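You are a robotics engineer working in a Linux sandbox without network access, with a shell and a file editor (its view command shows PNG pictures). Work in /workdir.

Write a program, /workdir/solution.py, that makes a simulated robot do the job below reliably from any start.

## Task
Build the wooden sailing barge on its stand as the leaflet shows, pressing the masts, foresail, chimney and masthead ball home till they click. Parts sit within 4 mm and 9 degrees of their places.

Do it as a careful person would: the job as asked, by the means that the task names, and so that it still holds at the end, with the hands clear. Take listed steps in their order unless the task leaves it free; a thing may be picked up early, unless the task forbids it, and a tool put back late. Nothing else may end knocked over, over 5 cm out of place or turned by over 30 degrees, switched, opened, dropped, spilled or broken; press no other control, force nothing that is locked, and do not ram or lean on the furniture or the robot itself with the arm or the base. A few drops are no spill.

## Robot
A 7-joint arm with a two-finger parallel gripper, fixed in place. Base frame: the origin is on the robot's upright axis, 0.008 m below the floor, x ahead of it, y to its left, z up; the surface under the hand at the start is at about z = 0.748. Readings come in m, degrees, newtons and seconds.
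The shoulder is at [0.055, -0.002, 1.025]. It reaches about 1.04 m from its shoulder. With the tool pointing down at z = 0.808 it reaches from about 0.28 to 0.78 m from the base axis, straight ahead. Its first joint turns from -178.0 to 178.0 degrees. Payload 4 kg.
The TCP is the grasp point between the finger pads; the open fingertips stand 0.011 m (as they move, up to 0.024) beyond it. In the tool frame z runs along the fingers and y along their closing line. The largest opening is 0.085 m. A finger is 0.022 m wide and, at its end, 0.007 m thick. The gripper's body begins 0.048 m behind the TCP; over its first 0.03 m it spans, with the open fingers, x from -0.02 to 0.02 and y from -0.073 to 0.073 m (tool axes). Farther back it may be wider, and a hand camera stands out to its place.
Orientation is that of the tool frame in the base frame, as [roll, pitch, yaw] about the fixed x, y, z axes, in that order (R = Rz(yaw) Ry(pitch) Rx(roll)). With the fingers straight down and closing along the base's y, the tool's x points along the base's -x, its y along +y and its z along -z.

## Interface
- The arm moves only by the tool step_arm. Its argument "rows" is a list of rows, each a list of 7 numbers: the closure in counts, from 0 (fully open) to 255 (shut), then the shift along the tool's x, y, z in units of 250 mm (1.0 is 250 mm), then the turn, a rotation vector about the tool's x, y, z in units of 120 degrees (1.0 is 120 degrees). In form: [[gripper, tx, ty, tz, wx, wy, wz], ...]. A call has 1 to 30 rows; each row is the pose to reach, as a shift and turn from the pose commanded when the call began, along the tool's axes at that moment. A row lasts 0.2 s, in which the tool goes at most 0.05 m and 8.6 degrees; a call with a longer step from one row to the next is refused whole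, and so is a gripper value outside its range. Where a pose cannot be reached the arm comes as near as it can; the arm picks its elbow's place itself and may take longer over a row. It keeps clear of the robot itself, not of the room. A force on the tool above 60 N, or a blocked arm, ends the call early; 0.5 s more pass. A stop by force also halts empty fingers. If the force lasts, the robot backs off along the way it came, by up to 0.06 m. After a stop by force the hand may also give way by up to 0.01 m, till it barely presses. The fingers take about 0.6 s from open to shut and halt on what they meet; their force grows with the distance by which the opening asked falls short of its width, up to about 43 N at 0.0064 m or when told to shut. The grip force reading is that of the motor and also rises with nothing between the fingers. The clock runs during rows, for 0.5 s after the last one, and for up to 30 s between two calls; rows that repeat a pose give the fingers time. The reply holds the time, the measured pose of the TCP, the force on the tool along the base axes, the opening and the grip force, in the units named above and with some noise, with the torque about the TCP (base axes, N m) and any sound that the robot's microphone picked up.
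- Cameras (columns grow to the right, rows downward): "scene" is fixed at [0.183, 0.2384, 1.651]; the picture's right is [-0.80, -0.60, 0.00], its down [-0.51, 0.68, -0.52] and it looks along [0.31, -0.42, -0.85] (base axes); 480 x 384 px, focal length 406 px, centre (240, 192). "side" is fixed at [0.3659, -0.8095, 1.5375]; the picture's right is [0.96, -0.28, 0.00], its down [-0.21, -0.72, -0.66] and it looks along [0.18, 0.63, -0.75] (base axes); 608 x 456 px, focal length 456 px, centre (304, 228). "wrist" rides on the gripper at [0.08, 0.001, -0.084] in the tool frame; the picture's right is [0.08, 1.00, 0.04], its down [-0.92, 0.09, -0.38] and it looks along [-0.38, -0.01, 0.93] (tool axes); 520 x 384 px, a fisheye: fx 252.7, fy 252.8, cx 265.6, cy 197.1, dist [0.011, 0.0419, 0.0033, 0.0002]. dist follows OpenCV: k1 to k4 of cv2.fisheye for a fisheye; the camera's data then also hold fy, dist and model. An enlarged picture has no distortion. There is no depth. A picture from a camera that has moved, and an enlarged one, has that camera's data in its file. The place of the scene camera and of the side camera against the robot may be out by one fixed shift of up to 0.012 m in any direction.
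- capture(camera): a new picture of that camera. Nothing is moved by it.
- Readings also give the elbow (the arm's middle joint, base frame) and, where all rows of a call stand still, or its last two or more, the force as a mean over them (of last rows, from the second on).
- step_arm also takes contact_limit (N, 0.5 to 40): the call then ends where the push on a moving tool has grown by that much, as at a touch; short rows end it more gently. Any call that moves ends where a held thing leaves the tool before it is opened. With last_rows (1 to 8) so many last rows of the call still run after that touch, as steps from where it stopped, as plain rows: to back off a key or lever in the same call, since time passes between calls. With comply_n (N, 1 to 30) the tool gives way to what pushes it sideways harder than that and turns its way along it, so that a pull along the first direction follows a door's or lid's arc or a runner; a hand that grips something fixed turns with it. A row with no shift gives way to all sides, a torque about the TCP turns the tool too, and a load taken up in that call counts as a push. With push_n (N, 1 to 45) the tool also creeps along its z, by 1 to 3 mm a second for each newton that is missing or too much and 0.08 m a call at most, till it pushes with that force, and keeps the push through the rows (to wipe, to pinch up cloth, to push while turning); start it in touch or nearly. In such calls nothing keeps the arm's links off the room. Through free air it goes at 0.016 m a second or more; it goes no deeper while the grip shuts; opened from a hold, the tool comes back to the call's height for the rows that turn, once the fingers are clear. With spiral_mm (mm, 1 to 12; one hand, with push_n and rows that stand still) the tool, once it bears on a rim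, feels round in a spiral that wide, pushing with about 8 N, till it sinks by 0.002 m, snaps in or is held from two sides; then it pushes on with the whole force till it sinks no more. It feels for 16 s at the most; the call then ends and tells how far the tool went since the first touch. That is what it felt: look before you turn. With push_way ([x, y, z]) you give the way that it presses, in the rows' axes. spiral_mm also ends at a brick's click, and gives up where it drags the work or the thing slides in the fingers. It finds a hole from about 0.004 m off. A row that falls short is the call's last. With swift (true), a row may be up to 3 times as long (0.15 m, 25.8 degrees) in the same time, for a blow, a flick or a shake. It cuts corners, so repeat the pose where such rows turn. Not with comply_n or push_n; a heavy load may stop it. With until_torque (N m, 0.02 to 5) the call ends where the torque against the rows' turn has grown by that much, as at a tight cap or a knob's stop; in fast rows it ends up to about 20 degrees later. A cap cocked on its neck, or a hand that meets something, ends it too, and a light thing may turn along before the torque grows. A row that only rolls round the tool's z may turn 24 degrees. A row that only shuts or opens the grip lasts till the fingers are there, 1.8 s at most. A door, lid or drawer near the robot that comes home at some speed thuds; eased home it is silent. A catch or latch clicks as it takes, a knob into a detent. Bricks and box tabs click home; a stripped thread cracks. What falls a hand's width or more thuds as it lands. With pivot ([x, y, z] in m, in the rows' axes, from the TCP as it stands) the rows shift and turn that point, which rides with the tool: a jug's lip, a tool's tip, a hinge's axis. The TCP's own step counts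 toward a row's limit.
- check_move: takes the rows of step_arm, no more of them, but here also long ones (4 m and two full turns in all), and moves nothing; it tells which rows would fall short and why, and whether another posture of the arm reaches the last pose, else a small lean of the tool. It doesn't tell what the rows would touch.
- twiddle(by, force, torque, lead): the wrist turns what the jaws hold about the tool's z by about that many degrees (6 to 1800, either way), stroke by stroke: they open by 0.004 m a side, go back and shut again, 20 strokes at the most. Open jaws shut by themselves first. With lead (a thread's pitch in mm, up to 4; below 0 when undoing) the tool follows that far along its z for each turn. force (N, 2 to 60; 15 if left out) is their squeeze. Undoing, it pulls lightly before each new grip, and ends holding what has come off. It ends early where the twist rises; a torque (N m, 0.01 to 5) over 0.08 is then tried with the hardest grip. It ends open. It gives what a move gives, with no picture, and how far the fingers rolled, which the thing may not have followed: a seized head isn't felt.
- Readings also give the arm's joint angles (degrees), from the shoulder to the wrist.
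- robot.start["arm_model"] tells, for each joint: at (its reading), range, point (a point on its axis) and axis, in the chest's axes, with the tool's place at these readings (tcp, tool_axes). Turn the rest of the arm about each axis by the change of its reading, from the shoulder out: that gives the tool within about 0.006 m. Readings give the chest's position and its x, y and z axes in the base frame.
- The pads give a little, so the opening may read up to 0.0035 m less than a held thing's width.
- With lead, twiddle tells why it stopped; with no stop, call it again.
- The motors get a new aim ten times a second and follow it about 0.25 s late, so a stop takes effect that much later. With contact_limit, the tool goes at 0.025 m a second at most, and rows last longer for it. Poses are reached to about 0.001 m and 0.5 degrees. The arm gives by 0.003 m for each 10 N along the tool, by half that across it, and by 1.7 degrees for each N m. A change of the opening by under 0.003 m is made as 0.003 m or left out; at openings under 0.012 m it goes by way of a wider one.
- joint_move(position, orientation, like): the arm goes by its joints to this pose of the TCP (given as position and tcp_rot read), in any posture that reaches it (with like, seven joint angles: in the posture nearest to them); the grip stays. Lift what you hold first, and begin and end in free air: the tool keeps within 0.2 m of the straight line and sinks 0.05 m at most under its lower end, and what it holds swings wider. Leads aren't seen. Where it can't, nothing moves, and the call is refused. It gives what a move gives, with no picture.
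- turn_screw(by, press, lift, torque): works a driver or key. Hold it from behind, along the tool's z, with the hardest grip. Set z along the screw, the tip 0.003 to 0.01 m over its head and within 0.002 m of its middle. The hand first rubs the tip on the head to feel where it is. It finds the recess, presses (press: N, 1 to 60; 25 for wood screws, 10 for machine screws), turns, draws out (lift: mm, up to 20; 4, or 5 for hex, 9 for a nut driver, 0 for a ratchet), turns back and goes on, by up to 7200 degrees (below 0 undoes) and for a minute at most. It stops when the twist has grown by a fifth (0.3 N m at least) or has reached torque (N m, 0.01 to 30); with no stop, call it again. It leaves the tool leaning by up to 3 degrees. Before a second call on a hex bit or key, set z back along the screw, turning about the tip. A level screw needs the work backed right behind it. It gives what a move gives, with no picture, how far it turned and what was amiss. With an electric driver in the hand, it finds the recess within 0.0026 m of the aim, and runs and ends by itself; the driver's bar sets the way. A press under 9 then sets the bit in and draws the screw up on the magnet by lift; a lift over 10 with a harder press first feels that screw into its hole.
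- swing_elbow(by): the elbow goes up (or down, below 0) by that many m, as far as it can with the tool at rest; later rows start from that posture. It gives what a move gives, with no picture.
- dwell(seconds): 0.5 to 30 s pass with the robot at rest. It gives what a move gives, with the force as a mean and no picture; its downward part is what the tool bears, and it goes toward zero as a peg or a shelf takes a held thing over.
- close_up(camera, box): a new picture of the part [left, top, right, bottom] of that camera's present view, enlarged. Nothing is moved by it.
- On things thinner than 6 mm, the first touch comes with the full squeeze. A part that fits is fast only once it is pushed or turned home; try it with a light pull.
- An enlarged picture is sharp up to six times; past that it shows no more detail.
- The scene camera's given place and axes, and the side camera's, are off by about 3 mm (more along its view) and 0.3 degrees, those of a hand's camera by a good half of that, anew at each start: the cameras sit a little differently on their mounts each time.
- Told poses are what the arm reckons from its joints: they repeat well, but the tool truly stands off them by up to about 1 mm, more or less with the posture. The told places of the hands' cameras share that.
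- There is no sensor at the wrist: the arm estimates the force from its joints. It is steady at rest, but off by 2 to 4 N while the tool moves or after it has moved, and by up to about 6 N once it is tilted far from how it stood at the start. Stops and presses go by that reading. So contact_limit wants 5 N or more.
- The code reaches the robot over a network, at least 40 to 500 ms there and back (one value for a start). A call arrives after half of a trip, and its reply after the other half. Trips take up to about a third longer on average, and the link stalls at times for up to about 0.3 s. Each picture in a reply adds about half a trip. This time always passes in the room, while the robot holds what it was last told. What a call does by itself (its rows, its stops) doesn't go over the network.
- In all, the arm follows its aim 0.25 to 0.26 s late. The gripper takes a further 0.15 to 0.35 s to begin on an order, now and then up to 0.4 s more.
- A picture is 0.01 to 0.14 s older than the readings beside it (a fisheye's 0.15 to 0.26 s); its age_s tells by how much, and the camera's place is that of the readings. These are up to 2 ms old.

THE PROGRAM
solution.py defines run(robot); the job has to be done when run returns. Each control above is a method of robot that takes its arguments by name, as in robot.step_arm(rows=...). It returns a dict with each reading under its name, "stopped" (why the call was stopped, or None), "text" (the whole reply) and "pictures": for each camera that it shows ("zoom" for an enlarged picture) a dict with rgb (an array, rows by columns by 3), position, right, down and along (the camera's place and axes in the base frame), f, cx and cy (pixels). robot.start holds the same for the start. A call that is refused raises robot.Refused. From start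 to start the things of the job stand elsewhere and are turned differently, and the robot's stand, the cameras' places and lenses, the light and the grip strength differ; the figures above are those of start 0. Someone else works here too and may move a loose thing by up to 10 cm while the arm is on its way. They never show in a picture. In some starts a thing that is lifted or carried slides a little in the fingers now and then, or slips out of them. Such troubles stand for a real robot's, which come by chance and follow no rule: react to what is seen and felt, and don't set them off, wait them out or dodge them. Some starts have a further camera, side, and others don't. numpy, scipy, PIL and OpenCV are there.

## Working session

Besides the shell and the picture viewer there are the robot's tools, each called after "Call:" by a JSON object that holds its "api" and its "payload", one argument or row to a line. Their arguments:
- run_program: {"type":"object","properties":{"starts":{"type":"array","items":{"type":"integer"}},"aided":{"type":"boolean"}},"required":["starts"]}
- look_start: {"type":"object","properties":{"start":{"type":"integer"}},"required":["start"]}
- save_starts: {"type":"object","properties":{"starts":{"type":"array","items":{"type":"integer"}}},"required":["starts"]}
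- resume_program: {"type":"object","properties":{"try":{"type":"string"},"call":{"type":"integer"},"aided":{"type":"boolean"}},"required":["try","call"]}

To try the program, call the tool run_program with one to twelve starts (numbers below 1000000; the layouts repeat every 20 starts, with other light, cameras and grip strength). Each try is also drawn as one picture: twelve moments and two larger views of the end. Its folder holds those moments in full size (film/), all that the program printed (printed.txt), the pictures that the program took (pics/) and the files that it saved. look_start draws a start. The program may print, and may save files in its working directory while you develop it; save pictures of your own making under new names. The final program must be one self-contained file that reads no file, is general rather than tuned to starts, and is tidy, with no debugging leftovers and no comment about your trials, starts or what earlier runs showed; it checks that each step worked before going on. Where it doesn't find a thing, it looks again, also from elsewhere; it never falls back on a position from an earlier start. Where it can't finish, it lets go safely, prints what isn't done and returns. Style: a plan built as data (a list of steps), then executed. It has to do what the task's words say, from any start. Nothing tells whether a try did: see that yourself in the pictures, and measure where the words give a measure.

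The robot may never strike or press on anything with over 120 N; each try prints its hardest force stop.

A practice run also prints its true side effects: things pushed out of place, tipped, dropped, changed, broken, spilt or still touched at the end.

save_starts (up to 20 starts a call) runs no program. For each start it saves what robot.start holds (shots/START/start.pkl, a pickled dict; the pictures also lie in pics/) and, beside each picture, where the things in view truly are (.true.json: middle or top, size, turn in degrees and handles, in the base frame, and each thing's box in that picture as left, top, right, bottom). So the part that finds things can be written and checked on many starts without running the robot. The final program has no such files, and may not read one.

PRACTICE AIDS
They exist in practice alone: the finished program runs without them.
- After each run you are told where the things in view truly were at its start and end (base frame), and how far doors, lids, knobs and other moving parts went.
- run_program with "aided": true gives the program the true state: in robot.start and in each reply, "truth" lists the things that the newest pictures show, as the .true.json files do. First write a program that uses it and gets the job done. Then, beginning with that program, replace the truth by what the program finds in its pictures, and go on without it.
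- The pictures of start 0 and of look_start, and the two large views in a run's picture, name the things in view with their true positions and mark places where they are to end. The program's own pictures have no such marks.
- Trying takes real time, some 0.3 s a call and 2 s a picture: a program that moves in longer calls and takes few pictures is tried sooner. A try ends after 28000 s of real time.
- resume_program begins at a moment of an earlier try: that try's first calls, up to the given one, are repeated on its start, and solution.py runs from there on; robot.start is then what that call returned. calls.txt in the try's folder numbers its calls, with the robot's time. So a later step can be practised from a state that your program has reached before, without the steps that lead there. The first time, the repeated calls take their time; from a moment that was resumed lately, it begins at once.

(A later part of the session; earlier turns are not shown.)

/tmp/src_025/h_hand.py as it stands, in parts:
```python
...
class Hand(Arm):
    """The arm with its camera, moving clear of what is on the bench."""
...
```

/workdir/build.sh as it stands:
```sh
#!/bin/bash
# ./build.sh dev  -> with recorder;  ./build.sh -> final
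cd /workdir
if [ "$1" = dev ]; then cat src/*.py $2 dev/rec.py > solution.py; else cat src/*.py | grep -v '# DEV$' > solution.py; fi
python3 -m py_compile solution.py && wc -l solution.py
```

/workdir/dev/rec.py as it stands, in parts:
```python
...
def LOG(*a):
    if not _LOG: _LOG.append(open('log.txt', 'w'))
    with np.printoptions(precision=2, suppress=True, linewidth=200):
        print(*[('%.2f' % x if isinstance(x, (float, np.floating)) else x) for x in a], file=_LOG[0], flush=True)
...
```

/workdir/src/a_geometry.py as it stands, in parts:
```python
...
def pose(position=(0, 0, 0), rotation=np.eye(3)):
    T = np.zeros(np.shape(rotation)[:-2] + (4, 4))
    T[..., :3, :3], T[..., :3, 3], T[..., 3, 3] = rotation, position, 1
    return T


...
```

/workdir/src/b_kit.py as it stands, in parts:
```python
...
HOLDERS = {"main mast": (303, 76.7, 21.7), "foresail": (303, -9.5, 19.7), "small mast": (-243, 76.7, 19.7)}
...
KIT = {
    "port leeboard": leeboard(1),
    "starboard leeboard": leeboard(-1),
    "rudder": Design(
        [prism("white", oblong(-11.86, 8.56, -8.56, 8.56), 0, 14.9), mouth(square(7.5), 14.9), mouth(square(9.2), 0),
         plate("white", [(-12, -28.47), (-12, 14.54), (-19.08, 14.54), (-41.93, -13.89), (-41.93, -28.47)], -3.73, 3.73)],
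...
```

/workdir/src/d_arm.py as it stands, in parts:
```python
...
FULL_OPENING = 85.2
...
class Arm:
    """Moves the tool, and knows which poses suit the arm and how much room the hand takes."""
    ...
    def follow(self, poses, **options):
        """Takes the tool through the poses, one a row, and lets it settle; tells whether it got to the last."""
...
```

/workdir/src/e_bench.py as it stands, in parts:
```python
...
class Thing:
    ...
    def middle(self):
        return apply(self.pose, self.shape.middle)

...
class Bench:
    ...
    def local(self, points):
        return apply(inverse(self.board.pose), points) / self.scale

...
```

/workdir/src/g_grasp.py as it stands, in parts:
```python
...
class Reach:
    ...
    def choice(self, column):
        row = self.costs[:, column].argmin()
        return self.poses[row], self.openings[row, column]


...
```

```bash
cd /workdir && cat > dev/inject.py <<'EOF'


# ---------------------------------------------------------------- DEV: practice drops, to exercise the recovery
_INJ = {}
_hfollow = Hand.follow
def _ifollow(self, poses, **options):
    if 'rng' not in _INJ:
        rng = _INJ['rng'] = np.random.default_rng(int(abs(sum(self.robot.start['pictures']['scene']['position'])) * 1e6))
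        others = list(rng.permutation([n for n in KIT if n not in HOLDERS]))
        _INJ[str(rng.choice(list(HOLDERS)))] = rng.uniform(0.2, 1)
        _INJ[others[0]] = rng.uniform(0.85, 1); _INJ[others[1]] = rng.uniform(0.2, 0.9)
    if self.held and self.held.name in _INJ and not options and len(poses) >= 6:
        k = max(1, int(_INJ.pop(self.held.name) * len(poses)))
        _hfollow(self, poses[:k])
        LOG('INJECT', self.held.name, self.bench.local(self.held.middle())); print('INJECT', self.held.name, self.bench.local(self.held.middle()).round())
        self.closure = max(0., (FULL_OPENING - self.opening - 14) / FULL_OPENING * 255); Arm.follow(self, [self.aim])
        Arm.follow(self, [self.aim @ pose((0, 0, -20 * i)) for i in (1, 2)])
        self.closure = 255.; Arm.follow(self, [self.aim])
        return _hfollow(self, [self.aim])
    return _hfollow(self, poses, **options)
Hand.follow = _ifollow
EOF
./build.sh dev dev/inject.py
```

```text
2175 solution.py
```

Call:
{"api": "run_program", "payload": {
  "starts": [0,1,2,3,4,5,6,7,9,10,12,16]
}}

```text
start 0: the program ran to its end; ended at 1416 s after 646 calls; force stops 0; side effects: none; picture: runs/026_start0/film.png
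truly, at the start (base frame, m): rudder middle [0.477, 0.13, 0.779], turned -7.0 degrees; leeboard middle [0.535, 0.16, 0.757], turned 54.0 degrees; leeboard middle [0.484, -0.182, 0.759], turned 7.0 degrees; deck cabin middle [0.552, -0.026, 0.773], turned 142.0 degrees; long hatch cover middle [0.504, -0.254, 0.771], turned -122.0 degrees; toy barrel middle [0.552, -0.317, 0.768], turned -142.0 degrees; toy barrel middle [0.509, -0.086, 0.768], turned 4.0 degrees; toy barrel middle [0.375, -0.384, 0.76], turned 22.0 degrees; toy barrel middle [0.377, -0.184, 0.76], turned 145.0 degrees; short hatch cover middle [0.373, -0.12, 0.762], turned -72.0 degrees; lifebuoy middle [0.503, -0.543, 0.754], turned -98.0 degrees; windlass middle [0.461, -0.335, 0.763], turned -119.0 degrees; topsail middle [0.776, -0.179, 0.771], turned -123.0 degrees; stove chimney middle [0.415, 0.106, 0.756], turned 18.0 degrees; small mast middle [0.746, 0.078, 0.808], turned -89.0 degrees; main mast middle [0.755, -0.441, 0.842], turned -89.0 degrees
truly, at the end (base frame, m): rudder middle [0.671, -0.022, 0.8], turned -89.0 degrees; leeboard middle [0.632, -0.176, 0.8], turned -89.0 degrees; leeboard middle [0.716, -0.175, 0.8], turned -89.0 degrees; deck cabin middle [0.673, -0.105, 0.822], turned -89.0 degrees; long hatch cover middle [0.675, -0.176, 0.821], turned 91.0 degrees; toy barrel middle [0.674, -0.165, 0.833], turned 91.0 degrees; toy barrel middle [0.675, -0.21, 0.833], turned -151.0 degrees; toy barrel middle [0.675, -0.187, 0.833], turned 81.0 degrees; toy barrel middle [0.674, -0.143, 0.833], turned -95.0 degrees; short hatch cover middle [0.677, -0.274, 0.82], turned 91.0 degrees; lifebuoy middle [0.676, -0.274, 0.827], turned 77.0 degrees; windlass middle [0.676,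 -0.311, 0.816], turned -89.0 degrees; topsail middle [0.347, -0.283, 0.762], turned 45.0 degrees; stove chimney middle [0.673, -0.105, 0.84], turned 2.0 degrees; small mast middle [0.746, 0.078, 0.808], turned -89.0 degrees; main mast middle [0.756, -0.441, 0.842], turned -89.0 degrees
INJECT starboard leeboard [-195. -288.   13.]
TROUBLE starboard leeboard it slipped out of the fingers
INJECT foresail [182.   0.  97.]
TROUBLE foresail it slipped out of the fingers
TROUBLE foresail there is no room to grasp it
TROUBLE foresail there is no room to grasp it
TROUBLE foresail there is no room to grasp it
TROUBLE foresail there is no room to grasp it
TROUBLE foresail there is no room to grasp it
TROUBLE foresail there is no room to grasp it
Stopped at the foresail: there is no room to grasp it.
Not done: foresail, main mast, small mast, topsail, masthead ball.
calls 646 real 2215 cpu 191

start 1: the program ran to its end; ended at 806 s after 379 calls; force stops 0; side effects: none; picture: runs/026_start1/film.png
truly, at the start (base frame, m): rudder middle [0.602, 0.03, 0.774], turned 71.0 degrees; leeboard middle [0.521, 0.066, 0.757], turned -140.0 degrees; leeboard middle [0.59, -0.308, 0.76], turned 159.0 degrees; deck cabin middle [0.576, 0.19, 0.767], turned 114.0 degrees; long hatch cover middle [0.61, -0.076, 0.766], turned -134.0 degrees; toy barrel middle [0.51, -0.173, 0.754], turned 60.0 degrees; toy barrel middle [0.609, -0.243, 0.763], turned 174.0 degrees; toy barrel middle [0.409, -0.21, 0.754], turned -115.0 degrees; toy barrel middle [0.459, -0.108, 0.754], turned 104.0 degrees; short hatch cover middle [0.535, -0.245, 0.765], turned 39.0 degrees; lifebuoy middle [0.603, -0.382, 0.757], turned -87.0 degrees; windlass middle [0.509, -0.345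, 0.758], turned 93.0 degrees; topsail middle [0.725, 0.126, 0.766], turned -161.0 degrees; stove chimney middle [0.524, 0.211, 0.75], turned -91.0 degrees; small mast middle [0.824, 0.167, 0.803], turned -92.0 degrees; main mast middle [0.801, -0.363, 0.838], turned -92.0 degrees
truly, at the end (base frame, m): rudder middle [0.404, -0.34, 0.75], turned 143.0 degrees; leeboard middle [0.693, -0.085, 0.795], turned -92.0 degrees; leeboard middle [0.778, -0.089, 0.795], turned -92.0 degrees; deck cabin middle [0.576, 0.19, 0.767], turned 114.0 degrees; long hatch cover middle [0.61, -0.076, 0.766], turned -134.0 degrees; toy barrel middle [0.51, -0.173, 0.754], turned 60.0 degrees; toy barrel middle [0.609, -0.243, 0.763], turned 174.0 degrees; toy barrel middle [0.409, -0.21, 0.754], turned -115.0 degrees; toy barrel middle [0.459, -0.108, 0.754], turned 104.0 degrees; short hatch cover middle [0.535, -0.245, 0.765], turned 39.0 degrees; lifebuoy middle [0.603, -0.382, 0.757], turned -87.0 degrees; windlass middle [0.509, -0.345, 0.758], turned 93.0 degrees; topsail middle [0.438, 0.137, 0.757], turned -90.0 degrees; stove chimney middle [0.524, 0.211, 0.75], turned -91.0 degrees; small mast middle [0.824, 0.167, 0.803], turned -92.0 degrees; main mast middle [0.801, -0.363, 0.838], turned -92.0 degrees
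INJECT rudder [-166.  -37.   54.]
TROUBLE rudder it slipped out of the fingers
Stopped at the rudder: no grasp leads to its seat.
Not done: rudder, windlass, short hatch cover, long hatch cover, deck cabin, barrel, barrel, barrel, barrel, lifebuoy, chimney, foresail, main mast, small mast, topsail, masthead ball.
calls 379 real 1241 cpu 152

start 2: the program ran to its end; ended at 888 s after 371 calls; force stops 0; side effects: none; picture: runs/026_start2/film.png
truly, at the start (base frame, m): rudder middle [0.4, 0.256, 0.76], turned -86.0 degrees; leeboard middle [0.44, 0.221, 0.755], turned 97.0 degrees; leeboard middle [0.438, -0.289, 0.747], turned 106.0 degrees; deck cabin middle [0.483, 0.37, 0.754], turned 156.0 degrees; long hatch cover middle [0.445, 0.057, 0.761], turned 81.0 degrees; toy barrel middle [0.354, -0.06, 0.75], turned -6.0 degrees; toy barrel middle [0.422, -0.177, 0.747], turned -102.0 degrees; toy barrel middle [0.375, -0.181, 0.75], turned 167.0 degrees; toy barrel middle [0.374, 0.015, 0.75], turned 127.0 degrees; short hatch cover middle [0.427, -0.104, 0.757], turned -137.0 degrees; lifebuoy middle [0.365, 0.106, 0.743], turned 98.0 degrees; windlass middle [0.479, -0.355, 0.748], turned -60.0 degrees; topsail middle [0.737, 0.05, 0.76], turned -107.0 degrees; stove chimney middle [0.381, 0.191, 0.746], turned 40.0 degrees; small mast middle [0.702, 0.27, 0.797], turned -88.0 degrees; main mast middle [0.718, -0.241, 0.83], turned -88.0 degrees
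truly, at the end (base frame, m): rudder middle [0.516, 0.173, 0.754], turned -172.0 degrees; leeboard middle [0.594, 0.018, 0.789], turned -88.0 degrees; leeboard middle [0.676, 0.021, 0.789], turned -88.0 degrees; deck cabin middle [0.483, 0.37, 0.754], turned 156.0 degrees; long hatch cover middle [0.445, 0.057, 0.761], turned 81.0 degrees; toy barrel middle [0.354, -0.06, 0.75], turned -6.0 degrees; toy barrel middle [0.422, -0.177, 0.747], turned -102.0 degrees; toy barrel middle [0.375, -0.181, 0.75], turned 167.0 degrees; toy barrel middle [0.374, 0.015, 0.75], turned 127.0 degrees; short hatch cover middle [0.427, -0.104, 0.757], turned -137.0 degrees; lifebuoy middle [0.365, 0.106, 0.743], turned 98.0 degrees; windlass middle [0.479, -0.355, 0.748], turned -60.0 degrees; topsail middle [0.718, 0.036, 0.752], turned 43.0 degrees; stove chimney middle [0.381, 0.191, 0.746], turned 40.0 degrees; small mast middle [0.702, 0.27, 0.797], turned -88.0 degrees; main mast middle [0.718, -0.241, 0.83], turned -88.0 degrees
INJECT topsail [26. 52. 70.]
TROUBLE topsail it slipped out of the fingers
INJECT rudder [-193.  -32.   56.]
TROUBLE rudder it slipped out of the fingers
Stopped at the rudder: no grasp leads to its seat.
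Not done: rudder, windlass, short hatch cover, long hatch cover, deck cabin, barrel, barrel, barrel, barrel, lifebuoy, chimney, foresail, main mast, small mast, topsail, masthead ball.
calls 371 real 1349 cpu 194

start 3: the program ran to its end; ended at 786 s after 443 calls; force stops 0; side effects: none; picture: runs/026_start3/film.png
truly, at the start (base frame, m): rudder middle [0.483, 0.179, 0.766], turned 77.0 degrees; leeboard middle [0.514, 0.315, 0.749], turned 55.0 degrees; leeboard middle [0.517, -0.371, 0.753], turned -35.0 degrees; deck cabin middle [0.562, 0.122, 0.768], turned -51.0 degrees; long hatch cover middle [0.477, 0.061, 0.763], turned 155.0 degrees; toy barrel middle [0.459, -0.02, 0.755], turned -35.0 degrees; toy barrel middle [0.604, -0.195, 0.764], turned 12.0 degrees; toy barrel middle [0.501, -0.025, 0.755], turned -66.0 degrees; toy barrel middle [0.656, -0.122, 0.764], turned -159.0 degrees; short hatch cover middle [0.64, -0.231, 0.766], turned 112.0 degrees; lifebuoy middle [0.435, -0.078, 0.749], turned 104.0 degrees; windlass middle [0.583, 0.013, 0.762], turned 2.0 degrees; topsail middle [0.645, 0.211, 0.766], turned -81.0 degrees; stove chimney middle [0.538, 0.224, 0.76], turned -19.0 degrees; small mast middle [0.794, 0.258, 0.803], turned -89.0 degrees; main mast middle [0.801, -0.258, 0.837], turned -89.0 degrees
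truly, at the end (base frame, m): rudder middle [0.72, 0.159, 0.795], turned -89.0 degrees; leeboard middle [0.68, 0.006, 0.795], turned -89.0 degrees; leeboard middle [0.764, 0.007, 0.795], turned -89.0 degrees; deck cabin middle [0.562, 0.122, 0.768], turned -51.0 degrees; long hatch cover middle [0.477, 0.061, 0.763], turned 155.0 degrees; toy barrel middle [0.459, -0.02, 0.755], turned -35.0 degrees; toy barrel middle [0.604, -0.195, 0.764], turned 12.0 degrees; toy barrel middle [0.501, -0.025, 0.755], turned -66.0 degrees; toy barrel middle [0.591, -0.082, 0.764], turned 61.0 degrees; short hatch cover middle [0.64, -0.231, 0.766], turned 112.0 degrees; lifebuoy middle [0.435, -0.078, 0.749], turned 104.0 degrees; windlass middle [0.709, -0.116, 0.811], turned 73.0 degrees; topsail middle [0.391, 0.262, 0.758], turned -45.0 degrees; stove chimney middle [0.538, 0.224, 0.76], turned -19.0 degrees; small mast middle [0.794, 0.258, 0.803], turned -89.0 degrees; main mast middle [0.801, -0.258, 0.837], turned -89.0 degrees
TROUBLE port leeboard there is no clear way for the arm
INJECT windlass [108.  -8.  45.]
TROUBLE windlass it slipped out of the fingers
TROUBLE windlass there is no room to grasp it
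TROUBLE windlass there is no room to grasp it
TROUBLE windlass there is no room to grasp it
TROUBLE windlass there is no room to grasp it
TROUBLE windlass there is no room to grasp it
TROUBLE windlass there is no room to grasp it
Stopped at the windlass: there is no room to grasp it.
Not done: windlass, short hatch cover, long hatch cover, deck cabin, barrel, barrel, barrel, barrel, lifebuoy, chimney, foresail, main mast, small mast, topsail, masthead ball.
calls 443 real 1366 cpu 213

start 4: the program ran to its end; ended at 1197 s after 672 calls; force stops 0; side effects: none; picture: runs/026_start4/film.png
truly, at the start (base frame, m): rudder middle [0.557, 0.13, 0.772], turned -100.0 degrees; leeboard middle [0.593, 0.24, 0.758], turned 18.0 degrees; leeboard middle [0.407, -0.156, 0.746], turned -47.0 degrees; deck cabin middle [0.49, 0.07, 0.765], turned 169.0 degrees; long hatch cover middle [0.47, -0.064, 0.764], turned 158.0 degrees; toy barrel middle [0.407, 0.064, 0.752], turned 32.0 degrees; toy barrel middle [0.566, -0.329, 0.761], turned 50.0 degrees; toy barrel middle [0.61, -0.251, 0.761], turned 145.0 degrees; toy barrel middle [0.514, 0.004, 0.761], turned -23.0 degrees; short hatch cover middle [0.371, -0.256, 0.755], turned -15.0 degrees; lifebuoy middle [0.576, -0.419, 0.746], turned -106.0 degrees; windlass middle [0.479, -0.221, 0.759], turned -11.0 degrees; topsail middle [0.687, 0.218, 0.764], turned 53.0 degrees; stove chimney middle [0.448, 0.234, 0.748], turned 21.0 degrees; small mast middle [0.755, 0.201, 0.801], turned -92.0 degrees; main mast middle [0.74, -0.323, 0.835], turned -92.0 degrees
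truly, at the end (base frame, m): rudder middle [0.671, 0.104, 0.792], turned -91.0 degrees; leeboard middle [0.625, -0.05, 0.793], turned -91.0 degrees; leeboard middle [0.71, -0.052, 0.793], turned -91.0 degrees; deck cabin middle [0.67, 0.02, 0.815], turned -91.0 degrees; long hatch cover middle [0.667, -0.052, 0.814], turned 89.0 degrees; toy barrel middle [0.666, -0.064, 0.826], turned -94.0 degrees; toy barrel middle [0.667, -0.041, 0.826], turned 85.0 degrees; toy barrel middle [0.665, -0.087, 0.826], turned -16.0 degrees; toy barrel middle [0.667, -0.018, 0.826], turned -17.0 degrees; short hatch cover middle [0.665, -0.15, 0.813], turned -91.0 degrees; lifebuoy middle [0.665, -0.151, 0.82], turned 57.0 degrees; windlass middle [0.665, -0.187, 0.809], turned 89.0 degrees; topsail middle [0.687, 0.218, 0.764], turned 53.0 degrees; stove chimney middle [0.67, 0.02, 0.834], turned 82.0 degrees; small mast middle [0.755, 0.201, 0.801], turned -92.0 degrees; main mast middle [0.74, -0.323, 0.835], turned -92.0 degrees
INJECT deck cabin [-118. -101.   53.]
TROUBLE deck cabin it slipped out of the fingers
INJECT foresail [105.  -2.  96.]
TROUBLE foresail it slipped out of the fingers
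TROUBLE foresail it is no longer where it was
TROUBLE foresail it is no longer where it was
TROUBLE foresail it is no longer where it was
TROUBLE foresail it is no longer where it was
TROUBLE foresail it is no longer where it was
TROUBLE foresail it is no longer where it was
Stopped at the foresail: it is no longer where it was.
Not done: foresail, main mast, small mast, topsail, masthead ball.
calls 672 real 1795 cpu 177

start 5: the program ran to its end; ended at 793 s after 414 calls; force stops 0; side effects: none; picture: runs/026_start5/film.png
truly, at the start (base frame, m): rudder middle [0.57, 0.086, 0.77], turned 114.0 degrees; leeboard middle [0.495, 0.099, 0.751], turned 51.0 degrees; leeboard middle [0.655, -0.363, 0.757], turned 27.0 degrees; deck cabin middle [0.533, 0.251, 0.76], turned 0.0 degrees; long hatch cover middle [0.393, -0.182, 0.754], turned 83.0 degrees; toy barrel middle [0.63, -0.005, 0.76], turned 50.0 degrees; toy barrel middle [0.494, -0.065, 0.751], turned 98.0 degrees; toy barrel middle [0.456, -0.122, 0.751], turned 122.0 degrees; toy barrel middle [0.531, -0.36, 0.751], turned -9.0 degrees; short hatch cover middle [0.541, -0.182, 0.762], turned 15.0 degrees; lifebuoy middle [0.6, -0.211, 0.754], turned -155.0 degrees; windlass middle [0.584, -0.462, 0.75], turned -113.0 degrees; topsail middle [0.696, 0.134, 0.762], turned 40.0 degrees; stove chimney middle [0.476, 0.196, 0.747], turned 0.0 degrees; small mast middle [0.764, 0.183, 0.799], turned -84.0 degrees; main mast middle [0.82, -0.325, 0.832], turned -84.0 degrees
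truly, at the end (base frame, m): rudder middle [0.415, 0.11, 0.748], turned 177.0 degrees; leeboard middle [0.677, -0.076, 0.791], turned -84.0 degrees; leeboard middle [0.758, -0.067, 0.791], turned -84.0 degrees; deck cabin middle [0.533, 0.251, 0.76], turned 0.0 degrees; long hatch cover middle [0.393, -0.182, 0.754], turned 83.0 degrees; toy barrel middle [0.63, -0.005, 0.76], turned 50.0 degrees; toy barrel middle [0.494, -0.065, 0.751], turned 98.0 degrees; toy barrel middle [0.456, -0.122, 0.751], turned 122.0 degrees; toy barrel middle [0.531, -0.36, 0.751], turned -9.0 degrees; short hatch cover middle [0.542, -0.182, 0.762], turned 15.0 degrees; lifebuoy middle [0.6, -0.211, 0.754], turned -155.0 degrees; windlass middle [0.584, -0.462, 0.75], turned -113.0 degrees; topsail middle [0.42, -0.329, 0.754], turned 45.0 degrees; stove chimney middle [0.476, 0.196, 0.747], turned 0.0 degrees; small mast middle [0.764, 0.183, 0.799], turned -84.0 degrees; main mast middle [0.82, -0.325, 0.832], turned -84.0 degrees
INJECT rudder [-189.  -64.   31.]
TROUBLE rudder it slipped out of the fingers
TROUBLE rudder it slipped out of the fingers
TROUBLE rudder it is no longer where it was
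TROUBLE rudder it is no longer where it was
Stopped at the rudder: no grasp leads to its seat.
Not done: rudder, windlass, short hatch cover, long hatch cover, deck cabin, barrel, barrel, barrel, barrel, lifebuoy, chimney, foresail, main mast, small mast, topsail, masthead ball.
calls 414 real 1327 cpu 174

start 6: the program ran to its end; ended at 498 s after 293 calls; force stops 0; side effects: none; picture: runs/026_start6/film.png
truly, at the start (base frame, m): rudder middle [0.619, 0.151, 0.768], turned 12.0 degrees; leeboard middle [0.595, 0.069, 0.76], turned 9.0 degrees; leeboard middle [0.454, -0.385, 0.756], turned -14.0 degrees; deck cabin middle [0.511, 0.059, 0.767], turned 158.0 degrees; long hatch cover middle [0.448, -0.199, 0.763], turned 156.0 degrees; toy barrel middle [0.402, -0.111, 0.754], turned 49.0 degrees; toy barrel middle [0.415, -0.047, 0.754], turned 71.0 degrees; toy barrel middle [0.494, -0.337, 0.763], turned -44.0 degrees; toy barrel middle [0.533, -0.333, 0.763], turned -102.0 degrees; short hatch cover middle [0.592, -0.384, 0.765], turned -53.0 degrees; lifebuoy middle [0.472, -0.493, 0.748], turned -10.0 degrees; windlass middle [0.565, -0.446, 0.761], turned -56.0 degrees; topsail middle [0.686, 0.083, 0.766], turned 148.0 degrees; stove chimney middle [0.456, 0.182, 0.75], turned 65.0 degrees; small mast middle [0.76, 0.124, 0.803], turned -91.0 degrees; main mast middle [0.75, -0.401, 0.837], turned -91.0 degrees
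truly, at the end (base frame, m): rudder middle [0.669, 0.092, 0.759], turned 57.0 degrees; leeboard middle [0.636, -0.129, 0.795], turned -91.0 degrees; leeboard middle [0.721, -0.131, 0.795], turned -91.0 degrees; deck cabin middle [0.511, 0.059, 0.767], turned 158.0 degrees; long hatch cover middle [0.448, -0.199, 0.763], turned 156.0 degrees; toy barrel middle [0.402, -0.111, 0.754], turned 49.0 degrees; toy barrel middle [0.415, -0.047, 0.754], turned 71.0 degrees; toy barrel middle [0.494, -0.337, 0.763], turned -44.0 degrees; toy barrel middle [0.533, -0.333, 0.763], turned -102.0 degrees; short hatch cover middle [0.592, -0.384, 0.765], turned -53.0 degrees; lifebuoy middle [0.472, -0.493, 0.748], turned -10.0 degrees; windlass middle [0.565, -0.446, 0.761], turned -56.0 degrees; topsail middle [0.356, -0.296, 0.757], turned 45.0 degrees; stove chimney middle [0.456, 0.182, 0.75], turned 65.0 degrees; small mast middle [0.76, 0.124, 0.803], turned -91.0 degrees; main mast middle [0.75, -0.401, 0.837], turned -91.0 degrees
INJECT rudder [-182.   -5.   30.]
TROUBLE rudder it slipped out of the fingers
TROUBLE rudder there is no room for the fingers over it
TROUBLE rudder there is no room for the fingers over it
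TROUBLE rudder there is no room for the fingers over it
TROUBLE rudder there is no room for the fingers over it
TROUBLE rudder there is no room for the fingers over it
TROUBLE rudder there is no room for the fingers over it
Stopped at the rudder: there is no room for the fingers over it.
Not done: rudder, windlass, short hatch cover, long hatch cover, deck cabin, barrel, barrel, barrel, barrel, lifebuoy, chimney, foresail, main mast, small mast, topsail, masthead ball.
calls 293 real 858 cpu 130

start 7: the program ran to its end; ended at 870 s after 398 calls; force stops 0; side effects: none; picture: runs/026_start7/film.png
truly, at the start (base frame, m): rudder middle [0.536, 0.317, 0.778], turned 53.0 degrees; leeboard middle [0.57, 0.399, 0.758], turned -123.0 degrees; leeboard middle [0.561, -0.225, 0.765], turned 11.0 degrees; deck cabin middle [0.386, 0.216, 0.764], turned -36.0 degrees; long hatch cover middle [0.509, 0.082, 0.771], turned 104.0 degrees; toy barrel middle [0.584, 0.147, 0.768], turned -151.0 degrees; toy barrel middle [0.553, -0.124, 0.768], turned 70.0 degrees; toy barrel middle [0.468, 0.163, 0.759], turned -165.0 degrees; toy barrel middle [0.503, -0.012, 0.768], turned 177.0 degrees; short hatch cover middle [0.49, -0.31, 0.766], turned -13.0 degrees; lifebuoy middle [0.538, -0.064, 0.762], turned 4.0 degrees; windlass middle [0.496, -0.16, 0.766], turned 22.0 degrees; topsail middle [0.682, 0.292, 0.77], turned -155.0 degrees; stove chimney middle [0.627, 0.338, 0.764], turned -129.0 degrees; small mast middle [0.774, 0.295, 0.807], turned -93.0 degrees; main mast middle [0.748, -0.226, 0.842], turned -93.0 degrees
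truly, at the end (base frame, m): rudder middle [0.536, 0.317, 0.778], turned 53.0 degrees; leeboard middle [0.64, 0.048, 0.8], turned -88.0 degrees; leeboard middle [0.727, 0.044, 0.799], turned -93.0 degrees; deck cabin middle [0.336, 0.129, 0.764], turned -35.0 degrees; long hatch cover middle [0.509, 0.082, 0.771], turned 104.0 degrees; toy barrel middle [0.584, 0.147, 0.768], turned -151.0 degrees; toy barrel middle [0.553, -0.124, 0.768], turned 70.0 degrees; toy barrel middle [0.468, 0.163, 0.759], turned -165.0 degrees; toy barrel middle [0.503, -0.012, 0.768], turned 177.0 degrees; short hatch cover middle [0.49, -0.31, 0.766], turned -13.0 degrees; lifebuoy middle [0.538, -0.064, 0.762], turned 4.0 degrees; windlass middle [0.496, -0.16, 0.766], turned 22.0 degrees; topsail middle [0.682, 0.292, 0.77], turned -155.0 degrees; stove chimney middle [0.627, 0.338, 0.764], turned -129.0 degrees; small mast middle [0.774, 0.295, 0.807], turned -93.0 degrees; main mast middle [0.748, -0.226, 0.842], turned -93.0 degrees
INJECT port leeboard [-18.  42.  59.]
TROUBLE port leeboard it slipped out of the fingers
TROUBLE starboard leeboard it did not stay on its seat
TROUBLE starboard leeboard it is no longer where it was
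TROUBLE starboard leeboard it found no way there; nothing moved
TROUBLE starboard leeboard it found no way there; nothing moved
TROUBLE starboard leeboard it is no longer where it was
TROUBLE starboard leeboard it found no way there; nothing moved
TROUBLE starboard leeboard it is no longer where it was
Stopped at the starboard leeboard: it is no longer where it was.
Not done: starboard leeboard, rudder, windlass, short hatch cover, long hatch cover, deck cabin, barrel, barrel, barrel, barrel, lifebuoy, chimney, foresail, main mast, small mast, topsail, masthead ball.
calls 395 real 1464 cpu 285

start 9: the program ran to its end; ended at 1621 s after 878 calls; force stops 0; side effects: none; picture: runs/026_start9/film.png
truly, at the start (base frame, m): rudder middle [0.599, 0.153, 0.773], turned 161.0 degrees; leeboard middle [0.619, 0.33, 0.75], turned 136.0 degrees; leeboard middle [0.538, -0.295, 0.759], turned 30.0 degrees; deck cabin middle [0.529, 0.17, 0.766], turned 143.0 degrees; long hatch cover middle [0.617, -0.084, 0.765], turned 72.0 degrees; toy barrel middle [0.466, -0.082, 0.753], turned -30.0 degrees; toy barrel middle [0.497, -0.215, 0.751], turned 81.0 degrees; toy barrel middle [0.648, -0.259, 0.762], turned -156.0 degrees; toy barrel middle [0.524, -0.052, 0.762], turned -110.0 degrees; short hatch cover middle [0.6, -0.191, 0.764], turned 19.0 degrees; lifebuoy middle [0.536, -0.157, 0.755], turned -8.0 degrees; windlass middle [0.413, 0.009, 0.751], turned 7.0 degrees; topsail middle [0.699, 0.251, 0.765], turned -140.0 degrees; stove chimney middle [0.467, 0.281, 0.749], turned 42.0 degrees; small mast middle [0.785, 0.26, 0.803], turned -87.0 degrees; main mast middle [0.812, -0.284, 0.839], turned -87.0 degrees
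truly, at the end (base frame, m): rudder middle [0.71, 0.157, 0.795], turned -87.0 degrees; leeboard middle [0.676, -0.006, 0.795], turned -87.0 degrees; leeboard middle [0.763, -0.001, 0.795], turned -87.0 degrees; deck cabin middle [0.716, 0.071, 0.818], turned -87.0 degrees; long hatch cover middle [0.72, -0.005, 0.817], turned -87.0 degrees; toy barrel middle [0.72, 0.006, 0.83], turned -55.0 degrees; toy barrel middle [0.718, 0.031, 0.83], turned 142.0 degrees; toy barrel middle [0.723, -0.04, 0.83], turned -56.0 degrees; toy barrel middle [0.721, -0.017, 0.83], turned 51.0 degrees; short hatch cover middle [0.726, -0.108, 0.816], turned -87.0 degrees; lifebuoy middle [0.727, -0.108, 0.823], turned 34.0 degrees; windlass middle [0.727, -0.146, 0.812], turned 93.0 degrees; topsail middle [0.721, -0.03, 0.954], turned -86.0 degrees; stove chimney middle [0.716, 0.071, 0.837], turned 98.0 degrees; small mast middle [0.711, 0.134, 0.856], turned -87.0 degrees; main mast middle [0.719, -0.018, 0.892], turned -86.0 degrees
INJECT short hatch cover [81. -0. 62.]
TROUBLE short hatch cover it slipped out of the fingers
INJECT deck cabin [-161.  -96.   52.]
TROUBLE deck cabin it slipped out of the fingers
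INJECT main mast [229.  24. 102.]
TROUBLE main mast it slipped out of the fingers
TROUBLE main mast there is no room to grasp it
The barge is built.
calls 878 real 2837 cpu 120

start 10: the program ran to its end; ended at 852 s after 497 calls; force stops 0; side effects: barge topsail was dropped, not set down; picture: runs/026_start10/film.png
truly, at the start (base frame, m): rudder middle [0.598, -0.009, 0.77], turned 60.0 degrees; leeboard middle [0.527, 0.147, 0.754], turned 176.0 degrees; leeboard middle [0.536, -0.331, 0.758], turned -174.0 degrees; deck cabin middle [0.489, 0.033, 0.761], turned 69.0 degrees; long hatch cover middle [0.483, -0.091, 0.761], turned -25.0 degrees; toy barrel middle [0.391, -0.158, 0.752], turned -75.0 degrees; toy barrel middle [0.533, -0.012, 0.76], turned -169.0 degrees; toy barrel middle [0.453, -0.335, 0.752], turned -175.0 degrees; toy barrel middle [0.503, -0.514, 0.752], turned -152.0 degrees; short hatch cover middle [0.373, -0.237, 0.754], turned -165.0 degrees; lifebuoy middle [0.489, -0.401, 0.754], turned -114.0 degrees; windlass middle [0.567, -0.232, 0.758], turned 171.0 degrees; topsail middle [0.755, 0.039, 0.763], turned -44.0 degrees; stove chimney middle [0.641, 0.211, 0.748], turned -162.0 degrees; small mast middle [0.778, 0.102, 0.798], turned -94.0 degrees; main mast middle [0.743, -0.4, 0.831], turned -94.0 degrees
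truly, at the end (base frame, m): rudder middle [0.598, -0.009, 0.77], turned 60.0 degrees; leeboard middle [0.527, 0.147, 0.754], turned 176.0 degrees; leeboard middle [0.728, -0.139, 0.791], turned -94.0 degrees; deck cabin middle [0.489, 0.033, 0.761], turned 70.0 degrees; long hatch cover middle [0.483, -0.091, 0.761], turned -25.0 degrees; toy barrel middle [0.391, -0.158, 0.752], turned -75.0 degrees; toy barrel middle [0.533, -0.012, 0.76], turned -169.0 degrees; toy barrel middle [0.453, -0.335, 0.752], turned -175.0 degrees; toy barrel middle [0.503, -0.514, 0.752], turned -152.0 degrees; short hatch cover middle [0.373, -0.237, 0.754], turned -165.0 degrees; lifebuoy middle [0.489, -0.401, 0.754], turned -114.0 degrees; windlass middle [0.567, -0.232, 0.758], turned 171.0 degrees; topsail middle [0.383, -0.415, 0.746], turned 34.0 degrees; stove chimney middle [0.641, 0.211, 0.748], turned -162.0 degrees; small mast middle [0.778, 0.102, 0.798], turned -94.0 degrees; main mast middle [0.743, -0.4, 0.831], turned -94.0 degrees
INJECT topsail [ 265. -300.   42.]
TROUBLE topsail it slipped out of the fingers
TROUBLE starboard leeboard it is no longer where it was
TROUBLE starboard leeboard it is no longer where it was
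TROUBLE starboard leeboard it is no longer where it was
TROUBLE starboard leeboard it is no longer where it was
TROUBLE starboard leeboard it is no longer where it was
TROUBLE starboard leeboard it is no longer where it was
TROUBLE starboard leeboard it is no longer where it was
Stopped at the starboard leeboard: it is no longer where it was.
Not done: starboard leeboard, rudder, windlass, short hatch cover, long hatch cover, deck cabin, barrel, barrel, barrel, barrel, lifebuoy, chimney, foresail, main mast, small mast, topsail, masthead ball.
calls 497 real 1424 cpu 263

start 12: the program ran to its end; ended at 1261 s after 697 calls; force stops 0; side effects: none; picture: runs/026_start12/film.png
truly, at the start (base frame, m): rudder middle [0.495, 0.319, 0.779], turned -84.0 degrees; leeboard middle [0.43, 0.287, 0.754], turned 92.0 degrees; leeboard middle [0.514, -0.189, 0.763], turned -153.0 degrees; deck cabin middle [0.503, 0.376, 0.77], turned 169.0 degrees; long hatch cover middle [0.48, 0.13, 0.771], turned -102.0 degrees; toy barrel middle [0.525, 0.069, 0.768], turned 88.0 degrees; toy barrel middle [0.451, 0.008, 0.76], turned 69.0 degrees; toy barrel middle [0.405, -0.245, 0.76], turned 82.0 degrees; toy barrel middle [0.479, -0.314, 0.76], turned 91.0 degrees; short hatch cover middle [0.576, -0.006, 0.771], turned 157.0 degrees; lifebuoy middle [0.414, -0.086, 0.754], turned 67.0 degrees; windlass middle [0.591, -0.196, 0.767], turned -52.0 degrees; topsail middle [0.636, 0.247, 0.771], turned -166.0 degrees; stove chimney middle [0.429, 0.158, 0.756], turned -97.0 degrees; small mast middle [0.726, 0.307, 0.808], turned -85.0 degrees; main mast middle [0.768, -0.211, 0.842], turned -85.0 degrees
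truly, at the end (base frame, m): rudder middle [0.658, 0.204, 0.8], turned -86.0 degrees; leeboard middle [0.628, 0.048, 0.8], turned -86.0 degrees; leeboard middle [0.711, 0.054, 0.8], turned -86.0 degrees; deck cabin middle [0.665, 0.122, 0.822], turned 94.0 degrees; long hatch cover middle [0.67, 0.051, 0.821], turned -86.0 degrees; toy barrel middle [0.672, 0.017, 0.833], turned 90.0 degrees; toy barrel middle [0.671, 0.039, 0.833], turned -168.0 degrees; toy barrel middle [0.67, 0.062, 0.833], turned 56.0 degrees; toy barrel middle [0.667, 0.085, 0.833], turned -28.0 degrees; short hatch cover middle [0.677, -0.047, 0.82], turned 94.0 degrees; lifebuoy middle [0.678, -0.047, 0.827], turned -81.0 degrees; windlass middle [0.68, -0.083, 0.816], turned -86.0 degrees; topsail middle [0.671, 0.026, 0.951], turned -85.0 degrees; stove chimney middle [0.665, 0.122, 0.84], turned 20.0 degrees; small mast middle [0.659, 0.183, 0.858], turned -85.0 degrees; main mast middle [0.67, 0.038, 0.893], turned -85.0 degrees
INJECT long hatch cover [-102. -151.   64.]
TROUBLE long hatch cover it slipped out of the fingers
INJECT foresail [223.  -4.  96.]
TROUBLE foresail it slipped out of the fingers
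solution.py:571: RuntimeWarning: Mean of empty slice.
  middle = points.mean(0)
  ret = um.true_divide(
solution.py:572: RuntimeWarning: invalid value encountered in cast
  cells, offsets = (np.rint(p).astype(int) @ (1, view.size[0])
solution.py:574: RuntimeWarning: Mean of empty slice.
  return self.nearness.take((cells + heading * view.size.prod())[:, None] + offsets, mode="clip").mean(0) / 255
INJECT masthead ball [ 83.  -8. 199.]
TROUBLE masthead ball it slipped out of the fingers
The barge is built.
calls 697 real 2086 cpu 164

start 16: the program ran to its end; ended at 1044 s after 620 calls; force stops 1, the hardest at 157 N; side effects: none; picture: runs/026_start16/film.png
truly, at the start (base frame, m): rudder middle [0.396, 0.21, 0.751], turned -8.0 degrees; leeboard middle [0.442, 0.094, 0.744], turned 133.0 degrees; leeboard middle [0.53, -0.393, 0.735], turned 5.0 degrees; deck cabin middle [0.501, 0.132, 0.754], turned -104.0 degrees; long hatch cover middle [0.441, -0.127, 0.749], turned -161.0 degrees; toy barrel middle [0.589, -0.06, 0.75], turned -67.0 degrees; toy barrel middle [0.514, -0.236, 0.75], turned 174.0 degrees; toy barrel middle [0.522, -0.044, 0.75], turned 107.0 degrees; toy barrel middle [0.376, -0.023, 0.741], turned -150.0 degrees; short hatch cover middle [0.441, -0.228, 0.744], turned -145.0 degrees; lifebuoy middle [0.502, -0.279, 0.744], turned -127.0 degrees; windlass middle [0.569, -0.325, 0.748], turned 31.0 degrees; topsail middle [0.624, 0.197, 0.752], turned 178.0 degrees; stove chimney middle [0.507, 0.227, 0.746], turned -132.0 degrees; small mast middle [0.718, 0.237, 0.788], turned -85.0 degrees; main mast middle [0.761, -0.267, 0.821], turned -85.0 degrees
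truly, at the end (base frame, m): rudder middle [0.653, 0.135, 0.78], turned -85.0 degrees; leeboard middle [0.624, -0.017, 0.78], turned -85.0 degrees; leeboard middle [0.705, -0.01, 0.78], turned -85.0 degrees; deck cabin middle [0.66, 0.055, 0.802], turned -84.0 degrees; long hatch cover middle [0.665, -0.014, 0.801], turned -85.0 degrees; toy barrel middle [0.589, -0.06, 0.75], turned -67.0 degrees; toy barrel middle [0.514, -0.236, 0.75], turned 174.0 degrees; toy barrel middle [0.522, -0.044, 0.75], turned 107.0 degrees; toy barrel middle [0.376, -0.023, 0.741], turned -150.0 degrees; short hatch cover middle [0.673, -0.109, 0.8], turned 95.0 degrees; lifebuoy middle [0.502, -0.279, 0.744], turned -127.0 degrees; windlass middle [0.676, -0.145, 0.796], turned -85.0 degrees; topsail middle [0.624, 0.197, 0.752], turned 178.0 degrees; stove chimney middle [0.507, 0.227, 0.746], turned -132.0 degrees; small mast middle [0.718, 0.237, 0.788], turned -85.0 degrees; main mast middle [0.761, -0.267, 0.821], turned -85.0 degrees
INJECT starboard leeboard [ -67. -111.   29.]
TROUBLE starboard leeboard it slipped out of the fingers
INJECT deck cabin [-88.  -0.  54.]
TROUBLE deck cabin it slipped out of the fingers
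TROUBLE deck cabin there is no clear way for the arm
TROUBLE deck cabin it is no longer where it was
TROUBLE deck cabin it is no longer where it was
TROUBLE deck cabin it is no longer where it was
TROUBLE deck cabin there is no room for the fingers over it
TROUBLE deck cabin it is no longer where it was
Stopped at the deck cabin: it is no longer where it was.
Not done: deck cabin, barrel, barrel, barrel, barrel, lifebuoy, chimney, foresail, main mast, small mast, topsail, masthead ball.
calls 620 real 1533 cpu 153
```

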